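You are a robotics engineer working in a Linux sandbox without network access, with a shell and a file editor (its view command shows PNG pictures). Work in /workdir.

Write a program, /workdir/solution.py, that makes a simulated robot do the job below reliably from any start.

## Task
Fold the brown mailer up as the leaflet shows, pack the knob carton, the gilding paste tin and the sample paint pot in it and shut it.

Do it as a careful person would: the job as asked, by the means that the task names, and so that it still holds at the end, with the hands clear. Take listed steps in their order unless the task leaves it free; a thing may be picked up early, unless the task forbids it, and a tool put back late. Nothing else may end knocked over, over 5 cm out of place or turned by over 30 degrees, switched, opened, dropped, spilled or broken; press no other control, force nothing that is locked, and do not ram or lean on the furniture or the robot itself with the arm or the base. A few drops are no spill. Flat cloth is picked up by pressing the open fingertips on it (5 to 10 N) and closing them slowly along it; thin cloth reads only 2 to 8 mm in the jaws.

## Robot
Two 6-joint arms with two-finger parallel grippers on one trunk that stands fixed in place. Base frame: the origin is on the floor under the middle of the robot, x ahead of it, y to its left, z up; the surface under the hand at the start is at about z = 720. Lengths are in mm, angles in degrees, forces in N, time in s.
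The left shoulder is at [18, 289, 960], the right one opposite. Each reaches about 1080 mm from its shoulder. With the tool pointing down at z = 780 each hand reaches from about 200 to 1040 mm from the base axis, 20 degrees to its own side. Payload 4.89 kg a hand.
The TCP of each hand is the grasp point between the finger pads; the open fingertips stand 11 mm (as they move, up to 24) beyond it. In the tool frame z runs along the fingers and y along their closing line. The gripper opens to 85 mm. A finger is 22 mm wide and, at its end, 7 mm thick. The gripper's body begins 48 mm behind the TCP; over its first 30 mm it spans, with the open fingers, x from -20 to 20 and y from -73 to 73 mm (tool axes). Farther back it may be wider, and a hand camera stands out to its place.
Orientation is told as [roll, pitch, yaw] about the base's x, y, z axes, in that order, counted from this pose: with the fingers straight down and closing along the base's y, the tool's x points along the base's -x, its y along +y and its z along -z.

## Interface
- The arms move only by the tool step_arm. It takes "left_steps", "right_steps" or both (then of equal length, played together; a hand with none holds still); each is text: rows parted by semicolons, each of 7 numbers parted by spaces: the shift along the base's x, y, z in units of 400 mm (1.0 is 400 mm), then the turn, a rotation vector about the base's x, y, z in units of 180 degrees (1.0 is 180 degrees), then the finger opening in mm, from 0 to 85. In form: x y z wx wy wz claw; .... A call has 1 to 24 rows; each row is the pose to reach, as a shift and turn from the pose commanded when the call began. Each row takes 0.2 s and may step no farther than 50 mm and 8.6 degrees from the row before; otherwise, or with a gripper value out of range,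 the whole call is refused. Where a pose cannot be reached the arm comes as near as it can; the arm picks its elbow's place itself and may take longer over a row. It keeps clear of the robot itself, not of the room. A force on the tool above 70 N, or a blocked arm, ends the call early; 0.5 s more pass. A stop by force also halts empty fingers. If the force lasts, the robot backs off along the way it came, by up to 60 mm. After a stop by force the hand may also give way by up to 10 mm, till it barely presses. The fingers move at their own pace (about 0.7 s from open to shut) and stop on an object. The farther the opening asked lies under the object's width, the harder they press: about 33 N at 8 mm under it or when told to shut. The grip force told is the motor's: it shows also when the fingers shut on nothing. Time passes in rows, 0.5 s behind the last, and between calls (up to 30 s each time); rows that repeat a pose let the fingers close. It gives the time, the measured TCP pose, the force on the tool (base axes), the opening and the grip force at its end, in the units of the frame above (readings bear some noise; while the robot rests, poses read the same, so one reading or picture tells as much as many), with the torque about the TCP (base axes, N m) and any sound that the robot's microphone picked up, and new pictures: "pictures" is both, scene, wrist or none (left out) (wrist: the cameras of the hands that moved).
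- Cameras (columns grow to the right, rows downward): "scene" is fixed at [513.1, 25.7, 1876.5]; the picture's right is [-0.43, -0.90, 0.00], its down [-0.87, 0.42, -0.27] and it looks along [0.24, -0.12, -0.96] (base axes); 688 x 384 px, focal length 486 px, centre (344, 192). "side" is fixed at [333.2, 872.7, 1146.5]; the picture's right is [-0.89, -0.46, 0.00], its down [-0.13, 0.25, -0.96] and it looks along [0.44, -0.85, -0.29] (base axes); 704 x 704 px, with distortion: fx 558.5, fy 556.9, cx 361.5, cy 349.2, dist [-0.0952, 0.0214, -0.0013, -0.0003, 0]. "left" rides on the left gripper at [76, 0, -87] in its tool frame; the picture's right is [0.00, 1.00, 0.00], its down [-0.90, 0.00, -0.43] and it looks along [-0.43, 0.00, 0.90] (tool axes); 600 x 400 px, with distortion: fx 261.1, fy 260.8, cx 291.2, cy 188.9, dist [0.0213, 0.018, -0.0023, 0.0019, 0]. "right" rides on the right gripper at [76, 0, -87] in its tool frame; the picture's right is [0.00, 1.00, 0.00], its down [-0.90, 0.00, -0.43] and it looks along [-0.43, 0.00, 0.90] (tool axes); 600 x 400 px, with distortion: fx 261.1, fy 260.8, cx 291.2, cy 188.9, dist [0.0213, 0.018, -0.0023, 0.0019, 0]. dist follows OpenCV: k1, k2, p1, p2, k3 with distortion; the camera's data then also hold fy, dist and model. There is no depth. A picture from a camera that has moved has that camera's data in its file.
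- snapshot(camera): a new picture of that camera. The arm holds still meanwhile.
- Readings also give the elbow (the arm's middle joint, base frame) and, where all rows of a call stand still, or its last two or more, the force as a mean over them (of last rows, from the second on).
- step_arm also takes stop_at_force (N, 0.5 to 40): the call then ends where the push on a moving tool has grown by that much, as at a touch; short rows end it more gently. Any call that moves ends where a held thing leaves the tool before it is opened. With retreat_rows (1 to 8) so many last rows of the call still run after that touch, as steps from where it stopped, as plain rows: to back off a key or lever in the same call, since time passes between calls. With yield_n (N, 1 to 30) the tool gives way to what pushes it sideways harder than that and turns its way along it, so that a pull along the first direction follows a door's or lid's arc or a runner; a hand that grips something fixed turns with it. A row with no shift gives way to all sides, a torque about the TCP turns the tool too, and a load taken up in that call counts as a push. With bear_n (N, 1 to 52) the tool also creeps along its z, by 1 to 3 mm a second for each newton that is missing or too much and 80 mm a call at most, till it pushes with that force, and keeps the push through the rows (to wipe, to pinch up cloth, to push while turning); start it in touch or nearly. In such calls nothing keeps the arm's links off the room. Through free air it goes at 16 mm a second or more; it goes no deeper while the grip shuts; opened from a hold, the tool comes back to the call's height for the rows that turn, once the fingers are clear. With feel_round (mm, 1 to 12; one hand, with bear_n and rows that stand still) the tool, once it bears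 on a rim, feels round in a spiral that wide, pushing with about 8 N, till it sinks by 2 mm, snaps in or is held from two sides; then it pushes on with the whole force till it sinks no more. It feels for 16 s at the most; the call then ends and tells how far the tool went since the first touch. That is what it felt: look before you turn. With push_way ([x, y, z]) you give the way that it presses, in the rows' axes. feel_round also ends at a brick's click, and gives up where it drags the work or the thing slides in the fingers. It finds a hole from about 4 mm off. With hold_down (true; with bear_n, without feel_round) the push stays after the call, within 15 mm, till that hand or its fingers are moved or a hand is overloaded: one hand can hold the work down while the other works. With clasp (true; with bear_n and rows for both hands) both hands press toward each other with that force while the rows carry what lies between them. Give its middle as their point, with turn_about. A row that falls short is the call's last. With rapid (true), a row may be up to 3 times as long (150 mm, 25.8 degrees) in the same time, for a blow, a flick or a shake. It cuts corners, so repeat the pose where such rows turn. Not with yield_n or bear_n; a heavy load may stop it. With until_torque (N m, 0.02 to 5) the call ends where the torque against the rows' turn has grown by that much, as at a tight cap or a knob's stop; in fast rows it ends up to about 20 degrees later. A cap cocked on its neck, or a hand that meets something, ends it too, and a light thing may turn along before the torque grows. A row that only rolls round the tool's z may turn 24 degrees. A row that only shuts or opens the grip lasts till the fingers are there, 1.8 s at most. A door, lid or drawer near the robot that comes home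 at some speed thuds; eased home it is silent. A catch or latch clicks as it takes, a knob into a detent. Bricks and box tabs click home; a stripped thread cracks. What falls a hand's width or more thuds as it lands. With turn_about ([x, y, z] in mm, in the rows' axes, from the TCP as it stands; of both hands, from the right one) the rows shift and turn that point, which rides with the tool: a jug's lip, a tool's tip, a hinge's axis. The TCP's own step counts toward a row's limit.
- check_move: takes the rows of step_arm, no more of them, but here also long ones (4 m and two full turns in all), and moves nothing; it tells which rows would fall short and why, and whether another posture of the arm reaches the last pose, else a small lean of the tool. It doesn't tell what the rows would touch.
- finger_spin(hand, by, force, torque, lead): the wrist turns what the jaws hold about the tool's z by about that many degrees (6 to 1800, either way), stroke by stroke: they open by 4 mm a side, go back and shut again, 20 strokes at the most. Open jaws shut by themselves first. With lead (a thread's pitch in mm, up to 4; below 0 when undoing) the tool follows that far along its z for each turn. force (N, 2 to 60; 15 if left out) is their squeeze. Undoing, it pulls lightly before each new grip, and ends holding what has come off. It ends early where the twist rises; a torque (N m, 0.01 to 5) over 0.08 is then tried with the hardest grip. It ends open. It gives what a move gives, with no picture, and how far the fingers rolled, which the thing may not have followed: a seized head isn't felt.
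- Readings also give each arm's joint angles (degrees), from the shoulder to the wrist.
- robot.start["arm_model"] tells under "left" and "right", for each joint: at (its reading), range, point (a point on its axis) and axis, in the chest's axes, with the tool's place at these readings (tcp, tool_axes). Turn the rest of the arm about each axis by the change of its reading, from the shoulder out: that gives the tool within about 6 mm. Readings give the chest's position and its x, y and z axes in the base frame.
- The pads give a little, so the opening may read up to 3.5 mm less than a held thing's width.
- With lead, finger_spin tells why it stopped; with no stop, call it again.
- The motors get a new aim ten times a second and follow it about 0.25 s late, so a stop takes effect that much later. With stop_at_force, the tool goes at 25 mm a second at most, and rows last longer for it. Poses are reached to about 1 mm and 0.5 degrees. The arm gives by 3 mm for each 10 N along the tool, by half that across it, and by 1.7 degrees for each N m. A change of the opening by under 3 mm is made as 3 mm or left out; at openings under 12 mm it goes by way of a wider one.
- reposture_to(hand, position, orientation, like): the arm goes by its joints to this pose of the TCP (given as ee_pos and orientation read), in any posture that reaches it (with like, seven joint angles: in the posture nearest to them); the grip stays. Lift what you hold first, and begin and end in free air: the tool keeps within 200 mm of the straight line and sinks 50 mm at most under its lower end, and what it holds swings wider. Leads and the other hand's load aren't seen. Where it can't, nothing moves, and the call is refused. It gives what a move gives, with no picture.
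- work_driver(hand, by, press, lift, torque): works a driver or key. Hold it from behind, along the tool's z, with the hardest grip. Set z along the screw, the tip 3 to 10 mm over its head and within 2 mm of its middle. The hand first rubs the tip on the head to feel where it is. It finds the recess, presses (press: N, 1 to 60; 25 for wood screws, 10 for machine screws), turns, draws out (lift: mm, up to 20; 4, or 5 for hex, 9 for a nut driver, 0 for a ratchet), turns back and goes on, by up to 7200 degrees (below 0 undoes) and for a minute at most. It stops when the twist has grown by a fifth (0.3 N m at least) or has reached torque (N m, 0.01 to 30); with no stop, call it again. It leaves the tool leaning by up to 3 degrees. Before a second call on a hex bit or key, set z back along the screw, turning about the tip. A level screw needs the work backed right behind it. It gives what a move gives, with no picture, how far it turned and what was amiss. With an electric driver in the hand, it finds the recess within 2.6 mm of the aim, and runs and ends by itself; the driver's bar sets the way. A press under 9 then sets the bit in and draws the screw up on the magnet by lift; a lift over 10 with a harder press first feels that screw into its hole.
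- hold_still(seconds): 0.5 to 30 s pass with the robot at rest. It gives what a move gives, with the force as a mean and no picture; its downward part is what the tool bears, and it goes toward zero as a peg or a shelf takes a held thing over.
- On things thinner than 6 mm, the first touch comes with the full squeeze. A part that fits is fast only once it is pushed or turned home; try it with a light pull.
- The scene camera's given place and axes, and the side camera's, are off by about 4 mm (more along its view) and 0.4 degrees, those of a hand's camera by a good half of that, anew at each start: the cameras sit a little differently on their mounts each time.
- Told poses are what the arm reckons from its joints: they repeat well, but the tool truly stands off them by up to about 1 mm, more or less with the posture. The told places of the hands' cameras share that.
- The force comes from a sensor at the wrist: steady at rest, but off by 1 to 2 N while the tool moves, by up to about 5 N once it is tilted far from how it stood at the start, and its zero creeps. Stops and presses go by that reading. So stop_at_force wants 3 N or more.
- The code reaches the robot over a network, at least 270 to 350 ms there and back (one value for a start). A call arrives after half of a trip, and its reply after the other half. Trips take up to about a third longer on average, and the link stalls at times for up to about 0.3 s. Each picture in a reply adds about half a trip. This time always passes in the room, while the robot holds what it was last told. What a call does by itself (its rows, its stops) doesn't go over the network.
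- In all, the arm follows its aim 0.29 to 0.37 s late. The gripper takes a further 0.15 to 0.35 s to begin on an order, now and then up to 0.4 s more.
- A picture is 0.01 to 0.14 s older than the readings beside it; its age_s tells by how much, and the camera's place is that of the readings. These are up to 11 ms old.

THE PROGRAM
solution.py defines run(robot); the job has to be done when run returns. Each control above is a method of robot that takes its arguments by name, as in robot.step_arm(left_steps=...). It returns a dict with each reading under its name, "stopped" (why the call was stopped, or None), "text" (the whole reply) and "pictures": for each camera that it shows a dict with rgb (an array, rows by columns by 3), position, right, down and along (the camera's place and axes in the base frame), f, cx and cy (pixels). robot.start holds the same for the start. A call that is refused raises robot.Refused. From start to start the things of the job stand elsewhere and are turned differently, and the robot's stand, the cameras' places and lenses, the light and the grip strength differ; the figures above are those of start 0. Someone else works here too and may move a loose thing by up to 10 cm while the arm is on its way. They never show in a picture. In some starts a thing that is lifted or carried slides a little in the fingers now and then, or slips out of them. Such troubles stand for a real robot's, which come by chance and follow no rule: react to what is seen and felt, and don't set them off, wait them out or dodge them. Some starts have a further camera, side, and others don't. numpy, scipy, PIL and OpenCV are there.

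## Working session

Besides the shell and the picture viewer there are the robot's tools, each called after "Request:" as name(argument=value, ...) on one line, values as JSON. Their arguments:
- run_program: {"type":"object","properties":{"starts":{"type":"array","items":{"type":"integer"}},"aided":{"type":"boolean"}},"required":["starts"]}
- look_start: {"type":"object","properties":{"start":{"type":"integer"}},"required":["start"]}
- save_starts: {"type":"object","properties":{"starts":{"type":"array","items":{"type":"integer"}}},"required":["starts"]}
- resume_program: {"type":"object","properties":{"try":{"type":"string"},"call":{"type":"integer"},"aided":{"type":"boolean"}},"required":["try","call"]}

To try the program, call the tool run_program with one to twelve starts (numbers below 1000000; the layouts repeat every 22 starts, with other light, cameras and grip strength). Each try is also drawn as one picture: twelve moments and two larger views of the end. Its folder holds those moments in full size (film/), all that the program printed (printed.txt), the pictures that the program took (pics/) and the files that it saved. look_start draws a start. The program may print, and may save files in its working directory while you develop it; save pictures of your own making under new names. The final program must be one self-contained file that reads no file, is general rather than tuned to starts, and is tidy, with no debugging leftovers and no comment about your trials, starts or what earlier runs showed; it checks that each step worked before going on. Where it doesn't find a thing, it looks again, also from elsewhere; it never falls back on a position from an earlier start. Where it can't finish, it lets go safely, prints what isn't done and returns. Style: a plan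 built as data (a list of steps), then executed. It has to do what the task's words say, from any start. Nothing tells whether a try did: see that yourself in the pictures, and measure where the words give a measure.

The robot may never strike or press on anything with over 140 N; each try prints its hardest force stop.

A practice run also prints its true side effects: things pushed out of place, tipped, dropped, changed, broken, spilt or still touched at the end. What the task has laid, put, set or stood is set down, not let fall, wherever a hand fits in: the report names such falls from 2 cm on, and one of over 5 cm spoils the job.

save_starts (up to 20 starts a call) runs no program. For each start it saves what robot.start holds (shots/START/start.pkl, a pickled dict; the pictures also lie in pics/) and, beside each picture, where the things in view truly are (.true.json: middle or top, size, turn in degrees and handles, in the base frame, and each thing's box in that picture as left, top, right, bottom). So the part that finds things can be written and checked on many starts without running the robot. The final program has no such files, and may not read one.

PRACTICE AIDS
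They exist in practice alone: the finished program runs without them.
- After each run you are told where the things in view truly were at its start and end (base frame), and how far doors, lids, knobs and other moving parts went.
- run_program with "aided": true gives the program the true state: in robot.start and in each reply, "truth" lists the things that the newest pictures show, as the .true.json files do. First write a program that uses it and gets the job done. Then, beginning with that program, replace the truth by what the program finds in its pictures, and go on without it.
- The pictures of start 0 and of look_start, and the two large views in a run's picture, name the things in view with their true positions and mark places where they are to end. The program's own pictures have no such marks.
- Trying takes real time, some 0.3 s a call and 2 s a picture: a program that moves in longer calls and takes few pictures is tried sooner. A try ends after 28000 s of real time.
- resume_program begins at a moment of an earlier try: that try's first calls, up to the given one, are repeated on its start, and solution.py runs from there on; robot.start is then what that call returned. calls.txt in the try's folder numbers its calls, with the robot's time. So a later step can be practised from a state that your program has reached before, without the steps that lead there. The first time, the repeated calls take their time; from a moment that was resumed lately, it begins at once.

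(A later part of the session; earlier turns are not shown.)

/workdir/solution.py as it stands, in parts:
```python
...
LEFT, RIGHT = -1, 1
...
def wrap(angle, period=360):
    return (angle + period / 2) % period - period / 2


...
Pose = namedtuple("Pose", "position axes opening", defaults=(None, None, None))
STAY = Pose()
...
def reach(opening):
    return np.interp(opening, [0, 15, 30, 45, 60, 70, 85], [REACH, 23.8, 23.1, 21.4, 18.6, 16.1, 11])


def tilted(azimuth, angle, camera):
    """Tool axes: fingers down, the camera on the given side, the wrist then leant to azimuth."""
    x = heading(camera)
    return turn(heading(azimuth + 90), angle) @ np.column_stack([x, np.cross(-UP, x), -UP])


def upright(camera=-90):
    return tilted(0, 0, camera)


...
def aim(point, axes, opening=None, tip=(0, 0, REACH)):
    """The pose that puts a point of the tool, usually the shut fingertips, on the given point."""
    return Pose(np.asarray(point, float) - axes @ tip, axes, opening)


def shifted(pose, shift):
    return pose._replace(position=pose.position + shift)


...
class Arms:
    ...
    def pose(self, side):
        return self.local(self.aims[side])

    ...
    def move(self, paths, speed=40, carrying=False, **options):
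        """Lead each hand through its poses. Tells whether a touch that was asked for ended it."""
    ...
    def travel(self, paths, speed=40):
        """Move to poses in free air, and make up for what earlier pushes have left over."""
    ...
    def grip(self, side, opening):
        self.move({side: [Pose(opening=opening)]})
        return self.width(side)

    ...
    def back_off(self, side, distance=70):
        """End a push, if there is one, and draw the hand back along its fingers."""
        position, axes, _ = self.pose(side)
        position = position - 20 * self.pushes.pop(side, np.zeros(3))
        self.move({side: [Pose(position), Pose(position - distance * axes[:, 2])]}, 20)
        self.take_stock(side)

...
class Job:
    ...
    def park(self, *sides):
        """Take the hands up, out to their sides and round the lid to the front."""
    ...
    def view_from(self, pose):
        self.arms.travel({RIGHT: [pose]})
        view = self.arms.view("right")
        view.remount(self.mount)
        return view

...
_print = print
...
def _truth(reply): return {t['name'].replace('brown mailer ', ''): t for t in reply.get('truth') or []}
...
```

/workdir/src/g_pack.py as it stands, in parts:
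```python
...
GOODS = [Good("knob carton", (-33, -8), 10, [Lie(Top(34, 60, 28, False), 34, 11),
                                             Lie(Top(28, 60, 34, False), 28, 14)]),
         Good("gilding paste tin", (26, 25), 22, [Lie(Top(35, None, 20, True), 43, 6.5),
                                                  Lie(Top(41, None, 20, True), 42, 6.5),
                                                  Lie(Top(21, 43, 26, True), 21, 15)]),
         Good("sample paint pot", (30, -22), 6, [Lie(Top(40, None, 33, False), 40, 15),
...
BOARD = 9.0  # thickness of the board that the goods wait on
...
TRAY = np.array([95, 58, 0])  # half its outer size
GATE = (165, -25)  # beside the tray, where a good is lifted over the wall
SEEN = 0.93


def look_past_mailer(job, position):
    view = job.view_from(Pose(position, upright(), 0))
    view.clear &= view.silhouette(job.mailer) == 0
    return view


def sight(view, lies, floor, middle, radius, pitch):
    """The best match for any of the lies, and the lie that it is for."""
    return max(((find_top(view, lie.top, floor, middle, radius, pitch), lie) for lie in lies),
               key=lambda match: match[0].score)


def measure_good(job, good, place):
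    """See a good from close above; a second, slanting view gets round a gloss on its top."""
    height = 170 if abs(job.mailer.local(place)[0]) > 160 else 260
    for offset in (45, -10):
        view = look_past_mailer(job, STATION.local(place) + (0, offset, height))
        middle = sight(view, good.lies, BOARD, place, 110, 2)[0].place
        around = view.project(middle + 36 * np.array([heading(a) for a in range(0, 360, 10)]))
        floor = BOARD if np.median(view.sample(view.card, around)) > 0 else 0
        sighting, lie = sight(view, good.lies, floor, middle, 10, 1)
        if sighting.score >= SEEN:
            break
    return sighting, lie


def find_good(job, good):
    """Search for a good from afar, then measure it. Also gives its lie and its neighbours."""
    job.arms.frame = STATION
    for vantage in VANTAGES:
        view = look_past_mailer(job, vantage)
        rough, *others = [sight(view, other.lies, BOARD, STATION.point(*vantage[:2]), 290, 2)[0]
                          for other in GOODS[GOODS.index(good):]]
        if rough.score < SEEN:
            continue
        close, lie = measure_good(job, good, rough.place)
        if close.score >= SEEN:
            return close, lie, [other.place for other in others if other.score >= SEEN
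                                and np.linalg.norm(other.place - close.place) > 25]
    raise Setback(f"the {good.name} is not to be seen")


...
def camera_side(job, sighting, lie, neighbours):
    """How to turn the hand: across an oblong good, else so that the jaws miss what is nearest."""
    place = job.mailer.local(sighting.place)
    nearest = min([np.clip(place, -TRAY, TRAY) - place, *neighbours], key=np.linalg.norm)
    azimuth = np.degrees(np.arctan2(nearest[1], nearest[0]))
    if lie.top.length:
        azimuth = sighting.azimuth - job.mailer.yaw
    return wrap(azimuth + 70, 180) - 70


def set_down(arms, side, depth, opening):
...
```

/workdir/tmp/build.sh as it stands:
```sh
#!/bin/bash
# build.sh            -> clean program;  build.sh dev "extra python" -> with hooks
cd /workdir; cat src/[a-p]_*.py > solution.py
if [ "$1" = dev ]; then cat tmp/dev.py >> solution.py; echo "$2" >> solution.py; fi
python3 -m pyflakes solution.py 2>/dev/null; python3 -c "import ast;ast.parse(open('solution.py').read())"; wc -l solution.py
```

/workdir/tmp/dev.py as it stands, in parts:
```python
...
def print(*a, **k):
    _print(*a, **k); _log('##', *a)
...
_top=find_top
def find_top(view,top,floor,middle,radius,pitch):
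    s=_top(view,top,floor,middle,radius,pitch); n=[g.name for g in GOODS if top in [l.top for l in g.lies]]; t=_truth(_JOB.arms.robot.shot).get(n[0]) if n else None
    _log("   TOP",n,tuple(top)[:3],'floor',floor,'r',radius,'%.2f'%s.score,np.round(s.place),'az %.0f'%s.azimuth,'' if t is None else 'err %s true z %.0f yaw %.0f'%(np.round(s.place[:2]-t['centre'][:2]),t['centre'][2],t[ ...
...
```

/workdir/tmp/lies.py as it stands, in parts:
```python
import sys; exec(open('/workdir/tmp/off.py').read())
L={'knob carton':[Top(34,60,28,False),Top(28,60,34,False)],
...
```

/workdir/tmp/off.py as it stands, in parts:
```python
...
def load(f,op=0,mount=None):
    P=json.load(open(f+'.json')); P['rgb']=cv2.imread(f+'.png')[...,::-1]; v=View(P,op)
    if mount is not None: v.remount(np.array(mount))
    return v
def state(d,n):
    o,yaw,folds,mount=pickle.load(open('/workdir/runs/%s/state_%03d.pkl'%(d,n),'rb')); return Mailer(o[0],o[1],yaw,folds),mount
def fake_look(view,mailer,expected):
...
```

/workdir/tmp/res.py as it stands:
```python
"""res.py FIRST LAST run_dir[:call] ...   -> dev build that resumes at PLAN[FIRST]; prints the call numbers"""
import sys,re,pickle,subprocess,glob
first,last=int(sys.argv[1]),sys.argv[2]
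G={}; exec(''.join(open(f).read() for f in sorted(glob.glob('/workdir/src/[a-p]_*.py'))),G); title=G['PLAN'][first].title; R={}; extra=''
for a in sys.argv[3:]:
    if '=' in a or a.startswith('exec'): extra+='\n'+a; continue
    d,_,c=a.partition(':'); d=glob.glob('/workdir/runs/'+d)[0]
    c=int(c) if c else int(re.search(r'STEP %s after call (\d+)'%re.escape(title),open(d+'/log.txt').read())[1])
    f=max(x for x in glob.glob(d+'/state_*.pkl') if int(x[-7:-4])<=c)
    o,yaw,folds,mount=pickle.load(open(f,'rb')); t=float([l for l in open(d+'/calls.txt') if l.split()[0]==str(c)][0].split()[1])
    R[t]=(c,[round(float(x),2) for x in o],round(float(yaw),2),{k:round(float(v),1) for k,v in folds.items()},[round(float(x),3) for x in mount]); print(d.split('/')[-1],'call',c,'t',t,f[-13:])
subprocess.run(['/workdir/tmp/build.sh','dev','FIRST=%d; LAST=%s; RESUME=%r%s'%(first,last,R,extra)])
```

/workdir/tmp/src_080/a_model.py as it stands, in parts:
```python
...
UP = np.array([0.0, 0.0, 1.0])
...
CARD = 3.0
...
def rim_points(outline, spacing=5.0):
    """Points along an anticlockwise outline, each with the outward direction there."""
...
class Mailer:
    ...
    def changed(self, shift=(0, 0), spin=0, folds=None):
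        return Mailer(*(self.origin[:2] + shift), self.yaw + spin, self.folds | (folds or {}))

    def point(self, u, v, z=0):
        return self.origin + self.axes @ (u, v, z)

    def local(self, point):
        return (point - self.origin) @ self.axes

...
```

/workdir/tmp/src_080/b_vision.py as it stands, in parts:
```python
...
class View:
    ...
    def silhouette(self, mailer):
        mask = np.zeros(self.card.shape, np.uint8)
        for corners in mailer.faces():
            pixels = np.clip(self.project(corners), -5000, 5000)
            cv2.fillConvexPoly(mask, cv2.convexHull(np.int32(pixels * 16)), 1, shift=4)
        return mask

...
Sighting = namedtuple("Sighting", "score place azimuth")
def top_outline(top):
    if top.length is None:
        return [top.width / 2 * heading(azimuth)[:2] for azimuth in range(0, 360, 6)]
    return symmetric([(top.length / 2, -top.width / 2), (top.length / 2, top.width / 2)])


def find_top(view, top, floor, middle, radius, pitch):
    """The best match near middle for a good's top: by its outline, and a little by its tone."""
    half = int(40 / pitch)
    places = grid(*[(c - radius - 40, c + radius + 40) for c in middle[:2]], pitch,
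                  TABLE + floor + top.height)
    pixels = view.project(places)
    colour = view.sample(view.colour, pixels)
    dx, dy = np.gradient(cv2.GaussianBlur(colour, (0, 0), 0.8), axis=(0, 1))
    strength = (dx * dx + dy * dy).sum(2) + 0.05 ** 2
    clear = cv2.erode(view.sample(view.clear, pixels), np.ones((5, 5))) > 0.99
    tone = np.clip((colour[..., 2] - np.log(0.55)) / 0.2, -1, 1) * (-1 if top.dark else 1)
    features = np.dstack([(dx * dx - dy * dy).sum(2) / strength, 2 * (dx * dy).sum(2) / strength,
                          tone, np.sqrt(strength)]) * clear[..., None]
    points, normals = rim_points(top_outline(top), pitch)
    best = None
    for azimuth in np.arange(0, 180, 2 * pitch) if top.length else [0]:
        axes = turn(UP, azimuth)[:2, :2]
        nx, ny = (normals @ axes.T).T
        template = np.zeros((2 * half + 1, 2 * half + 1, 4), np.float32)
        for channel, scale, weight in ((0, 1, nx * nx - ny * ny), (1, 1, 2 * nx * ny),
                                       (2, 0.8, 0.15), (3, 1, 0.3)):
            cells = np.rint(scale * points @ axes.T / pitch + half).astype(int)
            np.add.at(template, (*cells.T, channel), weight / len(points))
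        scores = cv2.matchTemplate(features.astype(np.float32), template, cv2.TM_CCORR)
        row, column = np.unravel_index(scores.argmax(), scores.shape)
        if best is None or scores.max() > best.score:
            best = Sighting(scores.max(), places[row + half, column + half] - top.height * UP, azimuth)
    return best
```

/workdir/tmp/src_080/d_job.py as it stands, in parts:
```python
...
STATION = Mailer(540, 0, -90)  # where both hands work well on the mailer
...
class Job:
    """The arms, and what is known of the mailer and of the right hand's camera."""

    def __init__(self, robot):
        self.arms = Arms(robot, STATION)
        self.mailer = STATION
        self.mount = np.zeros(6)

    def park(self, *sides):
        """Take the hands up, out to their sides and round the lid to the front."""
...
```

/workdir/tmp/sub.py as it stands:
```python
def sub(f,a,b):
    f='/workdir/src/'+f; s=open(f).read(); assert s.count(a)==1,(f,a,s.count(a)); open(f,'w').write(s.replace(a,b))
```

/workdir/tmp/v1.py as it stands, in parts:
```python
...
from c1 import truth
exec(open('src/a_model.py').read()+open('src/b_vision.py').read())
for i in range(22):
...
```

```bash
cd /workdir && python3 - <<'EOF'
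exec(open('tmp/sub.py').read())
sub('g_pack.py','''    place = job.mailer.local(sighting.place)
    nearest = min([np.clip(place, -TRAY, TRAY) - place, *neighbours], key=np.linalg.norm)
    azimuth = np.degrees(np.arctan2(nearest[1], nearest[0]))
    if lie.top.length:
        azimuth = sighting.azimuth - job.mailer.yaw
''','''    place = job.mailer.local(sighting.place)
    nearest = min([np.clip(place, -TRAY, TRAY) - place, *neighbours], key=np.linalg.norm)
    azimuth = -90
    if lie.top.length:
        azimuth = sighting.azimuth - job.mailer.yaw
    elif np.linalg.norm(nearest) < 120:
        azimuth = np.degrees(np.arctan2(nearest[1], nearest[0]))
''')
EOF
cat > tmp/fp.py <<'EOF'
import sys; exec(open('/workdir/tmp/off.py').read())
from multiprocessing import Pool
def one(d):
    out=[]; fs_=sorted(glob.glob(d+'/pics/*_right.png'))
    info=[]
    for f in fs_:
        P=json.load(open(f[:-4]+'.json')); info.append((f,STATION.local(np.array(P['position']))))
    # packing pictures start at the first vantage view
    k=[i for i,(f,p) in enumerate(info) if abs(p[0]-470)<5 and abs(p[2]-477)<5]
    if not k: return []
    for gi,i0 in enumerate(k[:3]):
        i1=k[gi+1] if gi+1<len(k) else i0+4
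        for f,p in info[i0:i1]:
            v=load(f[:-4]); tray=abs(p[0])<100
            o='%s %s g%d %s'%(d[-3:],f[-13:-10],gi,'TRAY' if tray else 'z%d'%p[2])
            for g in GOODS[gi:]:
                o+=' | '+g.name[:4]
                for lie in g.lies:
                    if tray: s=find_top(v,lie.top,CARD,STATION.origin,80,1)
                    else:
                        v.clear&=v.silhouette(STATION.changed(folds={n:90 for n in STATION.folds if 'wall' in n or 'ear' in n}))==0
                        s=find_top(v,lie.top,BOARD,STATION.point(p[0],p[1]+60),290 if p[2]>400 else 110,2)
                    q=STATION.local(s.place); o+=' %.2f(%d,%d)'%(s.score,q[0],q[1])
            out.append(o)
    return out
with Pool(6) as p:
    for o in p.map(one,sorted(glob.glob('/workdir/runs/'+sys.argv[1]))): print('\n'.join(o))
EOF
nproc; timeout 560 python3 tmp/fp.py '080_start1[34][013579]' > tmp/fp.txt; grep TRAY tmp/fp.txt | cut -c1-200 | head -20; grep -v TRAY tmp/fp.txt | cut -c1-200 | head -24
```

```text
2
135 242 g0 TRAY | knob 1.18(-36,-8) 0.80(-38,-10) | gild 0.51(-36,-25) 0.54(-36,-28) 0.75(-34,-51) | samp 0.66(-35,3) 0.83(-35,3) 0.99(-36,2)
135 260 g1 TRAY | gild 1.18(24,26) 0.93(24,23) 0.75(-38,-51) | samp 0.83(23,18) 0.88(22,18) 1.00(-36,2)
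135 278 g2 TRAY | samp 1.24(29,-21) 1.11(29,-20) 1.00(-36,2)
135 306 g2 TRAY | samp 1.26(35,-13) 1.12(34,-13) 1.03(-30,11)
137 240 g0 TRAY | knob 1.18(-35,-10) 0.83(-35,-12) | gild 0.46(-70,-3) 0.45(-36,-23) 0.69(80,-30) | samp 0.67(-34,-21) 0.81(-35,-25) 1.05(-36,-19)
137 258 g1 TRAY | gild 1.15(23,22) 0.87(23,22) 0.69(-38,-52) | samp 0.75(22,11) 0.88(21,13) 1.06(-36,-19)
137 277 g2 TRAY | samp 1.25(27,-25) 1.18(27,-24) 1.06(-36,-19)
137 304 g2 TRAY | samp 1.26(31,-19) 1.18(31,-18) 1.04(-32,-12)
139 249 g0 TRAY | knob 1.19(-32,-2) 0.82(-31,-4) | gild 0.48(-79,-26) 0.42(-33,-9) 0.75(-35,-44) | samp 0.68(-31,-13) 0.80(-32,-17) 1.05(-32,-11)
139 267 g1 TRAY | gild 1.16(26,30) 0.93(26,30) 0.70(-36,-44) | samp 0.79(25,21) 0.87(26,22) 1.06(-33,-11)
139 286 g2 TRAY | samp 1.26(31,-19) 1.18(31,-19) 1.06(-33,-11)
139 313 g2 TRAY | samp 1.28(33,-13) 1.18(33,-13) 1.07(-30,-1)
140 240 g0 TRAY | knob 1.22(-31,12) 0.83(-32,10) | gild 0.49(-32,-4) 0.48(-30,-9) 0.66(-32,-33) | samp 0.61(-30,1) 0.80(-31,-2) 1.09(-31,3)
140 258 g1 TRAY | gild 1.20(29,42) 0.95(30,42) 0.63(-35,-29) | samp 0.86(28,33) 0.91(28,34) 1.09(-31,3)
140 276 g2 TRAY | samp 1.29(32,-5) 1.19(32,-5) 1.08(-31,3)
140 304 g2 TRAY | samp 1.29(35,0) 1.18(35,0) 1.09(-26,13)
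141 262 g0 TRAY | knob 1.22(-43,-17) 0.81(-45,-19) | gild 0.53(-44,-35) 0.48(-44,-38) 0.84(77,-36) | samp 0.61(-41,-8) 0.80(-42,-5) 1.01(-43,-6)
141 283 g1 TRAY | gild 1.19(17,14) 1.05(17,14) 0.83(77,-38) | samp 0.89(16,9) 0.90(15,7) 1.01(-43,-6)
141 303 g2 TRAY | samp 1.28(19,-32) 1.17(19,-31) 1.00(-43,-6)
143 272 g0 TRAY | knob 1.19(-31,-7) 0.79(-28,-9) | gild 0.46(-66,4) 0.47(-32,-20) 0.76(-32,-49) | samp 0.67(-30,-18) 0.79(-31,-21) 1.03(-31,-16)
135 226 g0 z475 | knob 1.10(496,332) 0.92(496,332) | gild 1.21(464,256) 1.11(464,256) 0.58(466,260) | samp 1.20(430,174) 1.18(430,174) 0.98(500,344)
135 228 g0 z266 | knob 1.16(496,333) 0.93(496,333) | gild 0.45(500,347) 0.44(500,343) 0.51(490,313) | samp 0.75(500,341) 0.80(500,345) 1.06(498,343)
135 245 g1 z476 | gild 1.22(463,254) 1.14(463,256) 0.60(465,248) | samp 1.20(429,174) 1.17(429,174) 0.75(429,174)
135 247 g1 z264 | gild 1.21(463,255) 1.18(467,255) 0.69(467,261) | samp 0.88(465,255) 0.91(465,253) 0.54(447,221)
135 263 g2 z476 | samp 1.20(431,173) 1.17(431,173) 0.75(429,173)
135 265 g2 z264 | samp 1.21(429,176) 1.17(429,176) 0.69(429,176)
137 225 g0 z476 | knob 1.12(466,139) 0.99(466,139) | gild 1.20(480,223) 1.07(480,225) 0.60(482,217) | samp 1.16(490,305) 1.14(490,305) 0.99(464,129)
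137 227 g0 z265 | knob 1.14(465,138) 0.99(465,138) | gild 0.71(477,222) 0.77(479,212) 0.65(477,210) | samp 0.73(465,128) 0.75(463,124) 1.06(463,130)
137 243 g1 z476 | gild 1.20(479,224) 1.07(481,226) 0.60(481,218) | samp 1.15(491,304) 1.13(491,304) 0.74(491,308)
137 245 g1 z265 | gild 1.21(479,225) 1.16(483,225) 0.61(483,217) | samp 0.83(483,223) 0.88(481,223) 0.52(525,259)
137 261 g2 z475 | samp 1.16(490,305) 1.14(490,305) 0.75(490,309)
137 263 g2 z264 | samp 1.21(490,307) 1.21(490,307) 0.72(490,309)
139 233 g0 z477 | knob 1.14(555,216) 0.93(553,216) | gild 1.10(475,192) 1.05(479,192) 0.49(481,194) | samp 1.18(393,162) 1.17(393,162) 1.04(565,220)
139 236 g0 z266 | knob 1.18(554,217) 0.93(554,217) | gild 0.74(476,189) 0.72(474,193) 0.54(556,263) | samp 1.02(478,191) 1.13(480,189) 1.12(564,221)
139 252 g1 z476 | gild 1.13(477,191) 1.09(479,191) 0.57(483,191) | samp 1.18(395,161) 1.17(395,161) 0.73(393,161)
139 254 g1 z265 | gild 1.19(475,192) 1.14(479,192) 0.64(483,190) | samp 1.17(395,162) 1.18(395,162) 0.72(391,162)
139 271 g2 z476 | samp 1.17(395,161) 1.16(395,163) 0.74(393,163)
139 273 g2 z264 | samp 1.20(393,163) 1.20(393,163) 0.72(393,163)
140 225 g0 z476 | knob 1.13(478,174) 0.96(478,174) | gild 1.23(480,262) 1.12(480,264) 0.65(482,256) | samp 1.17(480,344) 1.15(480,344) 1.01(478,164)
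140 227 g0 z265 | knob 1.15(479,175) 0.93(479,175) | gild 0.75(481,261) 0.78(483,253) 0.66(483,249) | samp 0.73(481,165) 0.80(479,161) 1.06(479,165)
140 243 g1 z476 | gild 1.23(481,262) 1.13(481,264) 0.65(481,256) | samp 1.17(481,346) 1.14(481,346) 0.73(481,350)
140 245 g1 z265 | gild 1.20(481,261) 1.13(485,263) 0.60(485,255) | samp 0.84(485,261) 0.82(483,261) 0.53(483,299)
140 261 g2 z476 | samp 1.17(480,345) 1.15(480,345) 0.71(482,349)
140 263 g2 z264 | samp 1.22(480,346) 1.20(480,346) 0.71(480,346)
```

```bash
cd /workdir && python3 - <<'EOF'
exec(open('tmp/sub.py').read())
sub('b_vision.py','''def find_top(view, top, floor, middle, radius, pitch):
    """The best match near middle for a good's top: by its outline, and a little by its tone."""
''','''def find_top(view, top, floor, middle, radius, pitch, taken=()):
    """The best match for a good's top: by its outline, and a little by its tone.

    It is sought near middle, but not at the places that other goods have taken.
    """
''')
sub('b_vision.py','''    points, normals = rim_points(top_outline(top), pitch)
    best = None
''','''    points, normals = rim_points(top_outline(top), pitch)
    middles = places[half:-half, half:-half] - top.height * UP
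    free = np.all([np.linalg.norm(middles - place, axis=2) > 28 for place in taken], axis=0)
    best = None
''')
sub('b_vision.py','''        scores = cv2.matchTemplate(features.astype(np.float32), template, cv2.TM_CCORR)
        row, column = np.unravel_index(scores.argmax(), scores.shape)
        if best is None or scores.max() > best.score:
            best = Sighting(scores.max(), places[row + half, column + half] - top.height * UP, azimuth)
''','''        scores = cv2.matchTemplate(features.astype(np.float32), template, cv2.TM_CCORR) * free
        if best is None or scores.max() > best.score:
            best = Sighting(scores.max(), middles.reshape(-1, 3)[scores.argmax()], azimuth)
''')
sub('g_pack.py','''def sight(view, lies, floor, middle, radius, pitch):
    """The best match for any of the lies, and the lie that it is for."""
    return max(((find_top(view, lie.top, floor, middle, radius, pitch), lie) for lie in lies),
               key=lambda match: match[0].score)
''','''def sight(view, good, *search):
    """The first sure match among a good's lies, or else the best; and the lie that it is for."""
    matches = []
    for lie in good.lies:
        matches.append((find_top(view, lie.top, *search), lie))
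        if matches[-1][0].score >= SURE:
            break
    return max(matches, key=lambda match: match[0].score)
''')
sub('g_pack.py','SEEN = 0.93\n','SEEN, SURE = 0.93, 1.08\n')
s=open('src/g_pack.py').read().replace('sight(view, good.lies,','sight(view, good,').replace('sight(view, other.lies,','sight(view, other,'); open('src/g_pack.py','w').write(s)
sub('g_pack.py','''        sighting, _ = sight(view, good, CARD, job.mailer.origin, 80, 1)
        u, v, _ = job.mailer.local(sighting.place)
        if sighting.score >= SEEN and abs(u) < 70 and abs(v) < 42:
            return
''','''        taken = [job.mailer.point(*place) for place in job.packed]
        sighting, _ = sight(view, good, CARD, job.mailer.origin, 80, 1, taken)
        place = job.mailer.local(sighting.place)
        if sighting.score >= SEEN and abs(place[0]) < 70 and abs(place[1]) < 42:
            job.packed.append(place)
            return
''')
sub('d_job.py','''        self.mount = np.zeros(6)
''','''        self.mount = np.zeros(6)
        self.packed = []
''')
sub('d_job.py','''what is known of the mailer and of the right hand's camera."""''','''what is known of the mailer, the goods in it and the right hand's camera."""''')
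s=open('tmp/dev.py').read().replace('def find_top(view,top,floor,middle,radius,pitch):','def find_top(view,top,floor,middle,radius,pitch,taken=()):').replace('_top(view,top,floor,middle,radius,pitch);','_top(view,top,floor,middle,radius,pitch,taken);'); open('tmp/dev.py','w').write(s)
EOF
sed -n 58,64p tmp/dev.py | cut -c1-160; ls runs | tr '\n' ' '; grep -H "STEP pack the knob" runs/077*/log.txt
```

```text
    finally: _compare('look',job)
Job.look=_look2
_top=find_top
def find_top(view,top,floor,middle,radius,pitch,taken=()):
    s=_top(view,top,floor,middle,radius,pitch,taken); n=[g.name for g in GOODS if top in [l.top for l in g.lies]]; t=_truth(_JOB.arms.robot.shot).get(n[0]) if n
    _log("   TOP",n,tuple(top)[:3],'floor',floor,'r',radius,'%.2f'%s.score,np.round(s.place),'az %.0f'%s.azimuth,'' if t is None else 'err %s true z %.0f yaw %.
_find=find_blank
003_start0 004_start0 005_start0 006_start0 007_start0 008_start0 009_start0 010_start0 011_start0 012_start0 013_start0 014_start0 015_start0 016_start0 017_start0 018_start0 019_start0 020_start0 021_start0 022_start0 023_start0 024_start0 025_start0 026_start0 027_start0 028_start0 029_start0 030_start0 031_start0 032_start0 033_start0 034_start0 035_start0 036_start0 037_start0 038_start0 039_start0 040_start0 041_start0 042_start0 043_start0 044_start0 045_start0 046_start0 047_start0 048_start0 049_start0 050_start1 050_start11 050_start17 050_start20 050_start4 050_start9 051_start1 051_start11 051_start17 051_start20 052_start0 052_start14 052_start3 052_start7 053_start12 053_start3 053_start5 054_start5 055_start5 056_start1 056_start12 056_start16 057_start100 057_start101 057_start102 057_start103 057_start105 057_start106 057_start107 057_start108 057_start109 057_start110 058_start101 058_start111 058_start112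 058_start113 058_start114 058_start115 058_start116 058_start117 059_start117 060_start117 061_start112 061_start113 061_start114 061_start115 061_start117 062_start112 063_start112 063_start113 063_start114 063_start115 063_start116 063_start117 063_start118 063_start119 064_start113 064_start115 064_start116 064_start117 064_start118 065_start115 066_start115 067_start113 067_start115 067_start116 067_start117 067_start118 067_start120 067_start121 067_start122 068_start121 069_start121 069_start123 069_start124 069_start125 069_start126 069_start127 069_start128 069_start129 069_start130 069_start131 069_start132 069_start133 070_start131 071_start130 072_start131 073_start131 074_start131 075_start131 076_start131 077_start123 077_start127 077_start130 077_start131 077_start132 077_start134 078_start130 079_start130 080_start135 080_start136 080_start137 080_start138 080_start139 080_start140 080_start141 080_start142 080_start143 080_start144 081_start3 081_start4 runs/077_start123/log.txt:STEP pack the knob carton after call 195
runs/077_start127/log.txt:STEP pack the knob carton after call 202
runs/077_start131/log.txt:STEP pack the knob carton after call 200
runs/077_start132/log.txt:STEP pack the knob carton after call 186
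runs/077_start134/log.txt:STEP pack the knob carton after call 221
```

```bash
cd /workdir && cat > tmp/x3.py <<'EOF'
def tip_good(job,good,turns,zone,spin):
    arms=job.arms; arms.frame=STATION; work=np.array([340,-10,0.0]); zone=np.array([*zone,0.0])
    def where(pos):
        job.view_from(Pose(pos,upright(),0)); return _truth(arms.robot.shot).get(good.name)
    t=where((470,230,390)) or where((330,320,330))
    c=STATION.local(np.array(t["centre"])); w=60 if good.lies[0].top.length else good.lies[0].width
    cam=wrap(t["yaw"]+90+(0 if good.lies[0].top.length else 90)+70,180)-70; tip=(0,0,reach(w)-4)
    if not good.lies[0].top.length: cam=wrap(t["yaw"]+70,180)-70
    arms.travel({RIGHT:[aim(c+90*UP,upright(cam),w+20,tip)]}); arms.move({RIGHT:[aim(c,upright(cam),None,tip)]},10); arms.grip(RIGHT,w-4)
    arms.move({RIGHT:[aim(c+80*UP,upright(cam),None,tip),aim(work+100*UP,upright(-90),None,tip),aim(work+100*UP,upright(180),None,tip),aim(work+(c[2]-8)*UP,upright(180),None,tip),STAY,STAY]},20)
    arms.grip(RIGHT,w+20); c=work+(c[2]-9)*UP; arms.back_off(RIGHT); tip=(0,0,reach(w)-3)
    for n in range(turns):
        arms.travel({RIGHT:[aim(c+80*UP,tilted(180,33,180),w+20,tip),aim(c+30*UP,tilted(180,33,180),None,tip)]})
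        arms.move({RIGHT:[aim(c+1*UP,tilted(180,33,180),None,tip)]},10); arms.grip(RIGHT,w-4)
        arms.move({RIGHT:[aim(c+50*UP,tilted(180,33,180),None,tip),aim(c+50*UP,tilted(0,55,180),None,tip),aim(c*(1,1,0)+24*UP,tilted(0,55,180),None,tip),STAY,STAY]},10)
        arms.grip(RIGHT,w+20); arms.back_off(RIGHT); arms.travel({RIGHT:[shifted(arms.pose(RIGHT),100*UP),Pose(work+200*UP,upright(),0)]})
        t=where(work+(0,30,260)); c=STATION.local(np.array(t["centre"]))
    arms.travel({RIGHT:[aim(c+90*UP,upright(180),w+20,tip)]}); arms.move({RIGHT:[aim(c,upright(180),None,tip)]},10); _print("regrip",arms.grip(RIGHT,w-6))
    arms.move({RIGHT:[aim(c+90*UP,upright(180),None,tip),aim(c+90*UP,upright(spin),None,tip),aim(zone+(c[2]+90)*UP,upright(spin),None,tip),aim(zone+(c[2]+1)*UP,upright(spin),None,tip),STAY,STAY]},15)
    arms.grip(RIGHT,w+8); arms.back_off(RIGHT,120); t=where(zone+(0,0,300)); _print("TIPPED",good.name,t and (STATION.local(np.array(t["centre"])).round(),t["tilt"],t["yaw"]))
    arms.frame=job.mailer; job.park()
_carry3=carry_out
def carry_out(job,step):
    for good,how in zip(GOODS,CASES[job.arms.robot.start["time"]<SPLIT]):
        if step.title=="pack the "+good.name: tip_good(job,good,*how)
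    _carry3(job,step)
CASES=[[(1,(215,-40),-50),(2,(130,-20),0),(1,(50,-110),-150)],[(2,(170,-100),-120),(1,(220,60),-60),(2,(135,20),0)]]
EOF
python3 tmp/res.py 10 None 077_start132 077_start123 "exec('''$(cat tmp/x3.py)''')"; tail -1 solution.py | cut -c1-100
```

```text
1508 solution.py
077_start132 call 186 t 500.6 state_186.pkl
077_start123 call 195 t 517.0 state_195.pkl
CASES=[[(1,(215,-40),-50),(2,(130,-20),0),(1,(50,-110),-150)],[(2,(170,-100),-120),(1,(220,60),-60),
```

```bash
cd /workdir && sed -i 's/zone=np.array(\[\*zone,0.0\])/zone=STATION.local(job.mailer.point(*zone))/' tmp/x3.py && python3 tmp/res.py 10 None 077_start132 077_start123 "SPLIT=510" "exec('''$(cat tmp/x3.py)''')"
```

```text
1509 solution.py
077_start132 call 186 t 500.6 state_186.pkl
077_start123 call 195 t 517.0 state_195.pkl
```

Request:
resume_program(try="077_start123", call=195, aided=true)

```text
start 123: the program ran to its end; ended at 986 s after 195 calls; force stops 0; side effects: none; picture: runs/082_start123/film.png
truly, at the start (base frame, mm): brown mailer middle [748.0, -110.0, 721.0], turned -109.0 degrees; knob carton middle [753.0, -454.0, 743.0], turned 171.0 degrees; brown mailer inside top [752.0, -111.0, 723.0], turned -109.0 degrees; gilding paste tin middle [739.0, -538.0, 739.0], turned 171.0 degrees; sample paint pot middle [726.0, -622.0, 745.0], turned 171.0 degrees; order board middle [739.0, -538.0, 724.0], turned 171.0 degrees; brown mailer front wall middle [668.0, -82.0, 721.0], turned to 0.0 degrees (shut 90.0, open 0.0); brown mailer left front ear middle [707.0, 26.0, 721.0], turned to -0.0 degrees (shut 90.0, open 0.0); brown mailer right front ear middle [631.0, -190.0, 721.0], turned to -0.0 degrees (shut 90.0, open 0.0); brown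 mailer left outer wall middle [789.0, 5.0, 721.0], turned to -0.0 degrees (shut 90.0, open 0.0); brown mailer left wall top middle [800.0, 36.0, 721.0], turned to 0.0 degrees (shut 90.0, open 0.0); brown mailer right outer wall middle [707.0, -226.0, 721.0], turned to -0.0 degrees (shut 90.0, open 0.0); brown mailer right inner wall middle [686.0, -286.0, 721.0], turned to 0.0 degrees (shut 90.0, open 0.0); brown mailer left inner wall middle [810.0, 66.0, 721.0], turned to 0.0 degrees (shut 90.0, open 0.0); brown mailer right wall top middle [697.0, -256.0, 721.0], turned to 0.0 degrees (shut 90.0, open 0.0); brown mailer back wall middle [829.0, -139.0, 721.0], turned to -0.0 degrees (shut 90.0, open 0.0)
truly, at the end (base frame, mm): brown mailer middle [542.0, 8.0, 721.0], turned -88.0 degrees; knob carton middle [532.0, 41.0, 740.0], turned 32.0 degrees; brown mailer inside top [546.0, 8.0, 723.0], turned -88.0 degrees; gilding paste tin middle [526.0, -121.0, 731.0], turned -175.0 degrees; sample paint pot middle [726.0, -622.0, 745.0], turned 171.0 degrees; brown mailer right lid wing middle [601.0, -94.0, 835.0], turned to -0.7 degrees (shut 90.0, open 0.0); brown mailer left lid wing middle [595.0, 113.0, 835.0], turned to -1.3 degrees (shut 90.0, open 0.0); brown mailer right wall top middle [545.0, -83.0, 779.0], turned to 92.9 degrees (shut 90.0, open 0.0); brown mailer left wall top middle [539.0, 98.0, 780.0], turned to 88.6 degrees (shut 90.0, open 0.0); brown mailer right outer wall middle [545.0, -86.0, 751.0], turned to 89.5 degrees (shut 90.0, open 0.0); brown mailer right front ear middle [513.0, -83.0, 749.0], turned to 89.5 degrees (shut 90.0, open 0.0); brown mailer left outer wall middle [538.0, 101.0, 751.0], turned to 89.5 degrees (shut 90.0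, open 0.0); brown mailer left front ear middle [507.0, 97.0, 749.0], turned to 89.5 degrees (shut 90.0, open 0.0); brown mailer right inner wall middle [544.0, -79.0, 751.0], turned to 86.4 degrees (shut 90.0, open 0.0); brown mailer left inner wall middle [539.0, 94.0, 751.0], turned to 90.7 degrees (shut 90.0, open 0.0); brown mailer right back ear middle [576.0, -81.0, 749.0], turned to 89.5 degrees (shut 90.0, open 0.0)
truly, parts that move: brown mailer front wall turns from 90 (shut) to 0 (open) degrees: 0 at the start, 0 to 132.2 on the way, 90.5 at the end; brown mailer left front ear turns from 90 (shut) to 0 (open) degrees: -0 at the start, -0 to 162.3 on the way, 89.5 at the end; brown mailer right front ear turns from 90 (shut) to 0 (open) degrees: -0 at the start, -0 to 165.2 on the way, 89.5 at the end; brown mailer left outer wall turns from 90 (shut) to 0 (open) degrees: -0 at the start, -0.1 to 90.5 on the way, 89.5 at the end; brown mailer left wall top turns from 90 (shut) to 0 (open) degrees: 0 at the start, -0.2 to 98 on the way, 88.6 at the end; brown mailer right outer wall turns from 90 (shut) to 0 (open) degrees: -0 at the start, -0 to 92.5 on the way, 89.5 at the end; brown mailer right inner wall turns from 90 (shut) to 0 (open) degrees: 0 at the start, 0 to 108.3 on the way, 86.4 at the end; brown mailer left inner wall turns from 90 (shut) to 0 (open) degrees: 0 at the start, 0 to 110.5 on the way, 90.7 at the end
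regrip 59.1
TIPPED knob carton (array([207., -31.,  17.]), 90, 124.0)
pack the knob carton
regrip 42.3
TIPPED gilding paste tin (array([121., -14.,  11.]), 180, -175.0)
pack the gilding paste tin
  setback: the gilding paste tin is not to be seen
  check failed: the gilding paste tin is not in the tray
pack the gilding paste tin
  setback: the gilding paste tin is not to be seen
  check failed: the gilding paste tin is not in the tray
pack the gilding paste tin
  setback: the gilding paste tin is not to be seen
  check failed: the gilding paste tin is not in the tray
pack the gilding paste tin
  setback: the gilding paste tin is not to be seen
  check failed: the gilding paste tin is not in the tray
Giving up (4 tries did not do it). Not done: pack the gilding paste tin; pack the sample paint pot; fold the lid's wings and tuck; shut the lid.
sim 986 real 1863 calls 390
```

```bash
cd /workdir && grep -E "TOP|##" runs/082_start123/log.txt | cut -c1-165 | grep -v "sample paint" | head -48; python3 -c "
import cv2,numpy as np,glob
fs=sorted(glob.glob('runs/082_start123/pics/*_right.png')); print(len(fs))
sel=fs[9:18]
ims=[cv2.putText(cv2.imread(f),f.split('/')[-1][:3],(5,20),0,0.7,(0,255,0),2) for f in sel]
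cv2.imwrite('tmp/v3.png',np.vstack([np.hstack(ims[i:i+3]) for i in range(0,len(ims),3)]))"
```

```text
## pack the knob carton
   TOP ['knob carton'] (34, 60, 28) floor 9.0 r 290 0.68 [ 766. -628.  729.] az 80 err [ 257. -421.] true z 737 yaw 124
   TOP ['knob carton'] (28, 60, 34) floor 9.0 r 290 0.61 [ 992. -312.  729.] az 0 err [ 483. -105.] true z 737 yaw 124
   TOP ['gilding paste tin'] (35, None, 20) floor 9.0 r 290 1.23 [ 742. -538.  729.] az 0 err [3. 0.] true z 739 yaw 171
   TOP ['knob carton'] (34, 60, 28) floor 9.0 r 290 0.57 [ 722. -412.  729.] az 172 err [ 213. -205.] true z 737 yaw 124
   TOP ['knob carton'] (28, 60, 34) floor 9.0 r 290 0.64 [994.   2. 729.] az 20 err [485. 209.] true z 737 yaw 124
   TOP ['gilding paste tin'] (35, None, 20) floor 9.0 r 290 1.20 [ 742. -538.  729.] az 0 err [3. 0.] true z 739 yaw 171
   TOP ['knob carton'] (34, 60, 28) floor 9.0 r 290 0.89 [ 508. -212.  729.] az 132 err [-1. -5.] true z 737 yaw 124
   TOP ['knob carton'] (28, 60, 34) floor 9.0 r 290 1.04 [ 510. -214.  729.] az 128 err [ 1. -7.] true z 737 yaw 124
   TOP ['gilding paste tin'] (35, None, 20) floor 9.0 r 290 0.63 [ 734. -624.  729.] az 0 err [ -5. -86.] true z 739 yaw 171
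   TOP ['gilding paste tin'] (41, None, 20) floor 9.0 r 290 0.82 [ 734. -624.  729.] az 0 err [ -5. -86.] true z 739 yaw 171
   TOP ['gilding paste tin'] (21, 43, 26) floor 9.0 r 290 0.42 [ 514. -214.  729.] az 128 err [-225.  324.] true z 739 yaw 171
   TOP ['knob carton'] (34, 60, 28) floor 9.0 r 110 0.96 [ 508. -210.  729.] az 132 err [-1. -3.] true z 737 yaw 124
   TOP ['knob carton'] (28, 60, 34) floor 9.0 r 110 1.01 [ 508. -208.  729.] az 128 err [-1. -1.] true z 737 yaw 124
   TOP ['knob carton'] (34, 60, 28) floor 0 r 10 0.95 [ 509. -209.  720.] az 130 err [ 0. -2.] true z 737 yaw 124
   TOP ['knob carton'] (28, 60, 34) floor 0 r 10 1.14 [ 510. -207.  720.] az 130 err [1. 0.] true z 737 yaw 124
   TOP ['knob carton'] (34, 60, 28) floor 3.0 r 80 0.74 [534.  40. 723.] az 2 err [ 2. -1.] true z 740 yaw 32
   TOP ['knob carton'] (28, 60, 34) floor 3.0 r 80 1.15 [533.  41. 723.] az 2 err [1. 0.] true z 740 yaw 32
## pack the gilding paste tin
   TOP ['gilding paste tin'] (35, None, 20) floor 9.0 r 290 0.69 [ 728. -624.  729.] az 0 err [ 202. -503.] true z 731 yaw -175
   TOP ['gilding paste tin'] (41, None, 20) floor 9.0 r 290 0.86 [ 728. -624.  729.] az 0 err [ 202. -503.] true z 731 yaw -175
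   TOP ['gilding paste tin'] (21, 43, 26) floor 9.0 r 290 0.38 [1018. -320.  729.] az 8 err [ 492. -199.] true z 731 yaw -175
   TOP ['gilding paste tin'] (35, None, 20) floor 9.0 r 290 0.28 [596. -88. 729.] az 0 err [70. 33.] true z 731 yaw -175
   TOP ['gilding paste tin'] (41, None, 20) floor 9.0 r 290 0.28 [592. -84. 729.] az 0 err [66. 37.] true z 731 yaw -175
   TOP ['gilding paste tin'] (21, 43, 26) floor 9.0 r 290 0.45 [988.   6. 729.] az 28 err [462. 127.] true z 731 yaw -175
   TOP ['gilding paste tin'] (35, None, 20) floor 9.0 r 290 0.56 [ 734. -624.  729.] az 0 err [ 208. -503.] true z 731 yaw -175
   TOP ['gilding paste tin'] (41, None, 20) floor 9.0 r 290 0.80 [ 734. -624.  729.] az 0 err [ 208. -503.] true z 731 yaw -175
   TOP ['gilding paste tin'] (21, 43, 26) floor 9.0 r 290 0.39 [ 756. -638.  729.] az 76 err [ 230. -517.] true z 731 yaw -175
   TOP ['gilding paste tin'] (35, None, 20) floor 9.0 r 290 0.27 [ 738. -606.  729.] az 0 err [ 212. -485.] true z 731 yaw -175
   TOP ['gilding paste tin'] (41, None, 20) floor 9.0 r 290 0.30 [ 734. -608.  729.] az 0 err [ 208. -487.] true z 731 yaw -175
   TOP ['gilding paste tin'] (21, 43, 26) floor 9.0 r 290 0.39 [ 806. -434.  729.] az 80 err [ 280. -313.] true z 731 yaw -175
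   TOP ['gilding paste tin'] (35, None, 20) floor 9.0 r 290 0.74 [ 526. -122.  729.] az 0 err [ 0. -1.] true z 731 yaw -175
   TOP ['gilding paste tin'] (41, None, 20) floor 9.0 r 290 0.81 [ 526. -122.  729.] az 0 err [ 0. -1.] true z 731 yaw -175
   TOP ['gilding paste tin'] (21, 43, 26) floor 9.0 r 290 0.47 [ 352. -306.  729.] az 88 err [-174. -185.] true z 731 yaw -175
##   setback: the gilding paste tin is not to be seen
   TOP ['gilding paste tin'] (35, None, 20) floor 3.0 r 80 0.50 [542.  74. 723.] az 0 err [ 16. 195.] true z 731 yaw -175
   TOP ['gilding paste tin'] (41, None, 20) floor 3.0 r 80 0.47 [505. -70. 723.] az 0 err [-21.  51.] true z 731 yaw -175
   TOP ['gilding paste tin'] (21, 43, 26) floor 3.0 r 80 0.63 [492.  39. 723.] az 92 err [-34. 160.] true z 731 yaw -175
   TOP ['gilding paste tin'] (35, None, 20) floor 3.0 r 80 0.37 [493.  66. 723.] az 0 err [-33. 187.] true z 731 yaw -175
   TOP ['gilding paste tin'] (41, None, 20) floor 3.0 r 80 0.45 [497.  87. 723.] az 0 err [-29. 208.] true z 731 yaw -175
   TOP ['gilding paste tin'] (21, 43, 26) floor 3.0 r 80 0.77 [516.  69. 723.] az 4 err [-10. 190.] true z 731 yaw -175
   TOP ['gilding paste tin'] (35, None, 20) floor 3.0 r 80 0.46 [537.  79. 723.] az 0 err [ 11. 200.] true z 731 yaw -175
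   TOP ['gilding paste tin'] (41, None, 20) floor 3.0 r 80 0.49 [541.  76. 723.] az 0 err [ 15. 197.] true z 731 yaw -175
   TOP ['gilding paste tin'] (21, 43, 26) floor 3.0 r 80 0.62 [495.  40. 723.] az 92 err [-31. 161.] true z 731 yaw -175
##   check failed: the gilding paste tin is not in the tray
## pack the gilding paste tin
   TOP ['gilding paste tin'] (35, None, 20) floor 9.0 r 290 0.71 [ 728. -624.  729.] az 0 err [ 202. -503.] true z 731 yaw -175
   TOP ['gilding paste tin'] (41, None, 20) floor 9.0 r 290 0.87 [ 728. -624.  729.] az 0 err [ 202. -503.] true z 731 yaw -175
44
```

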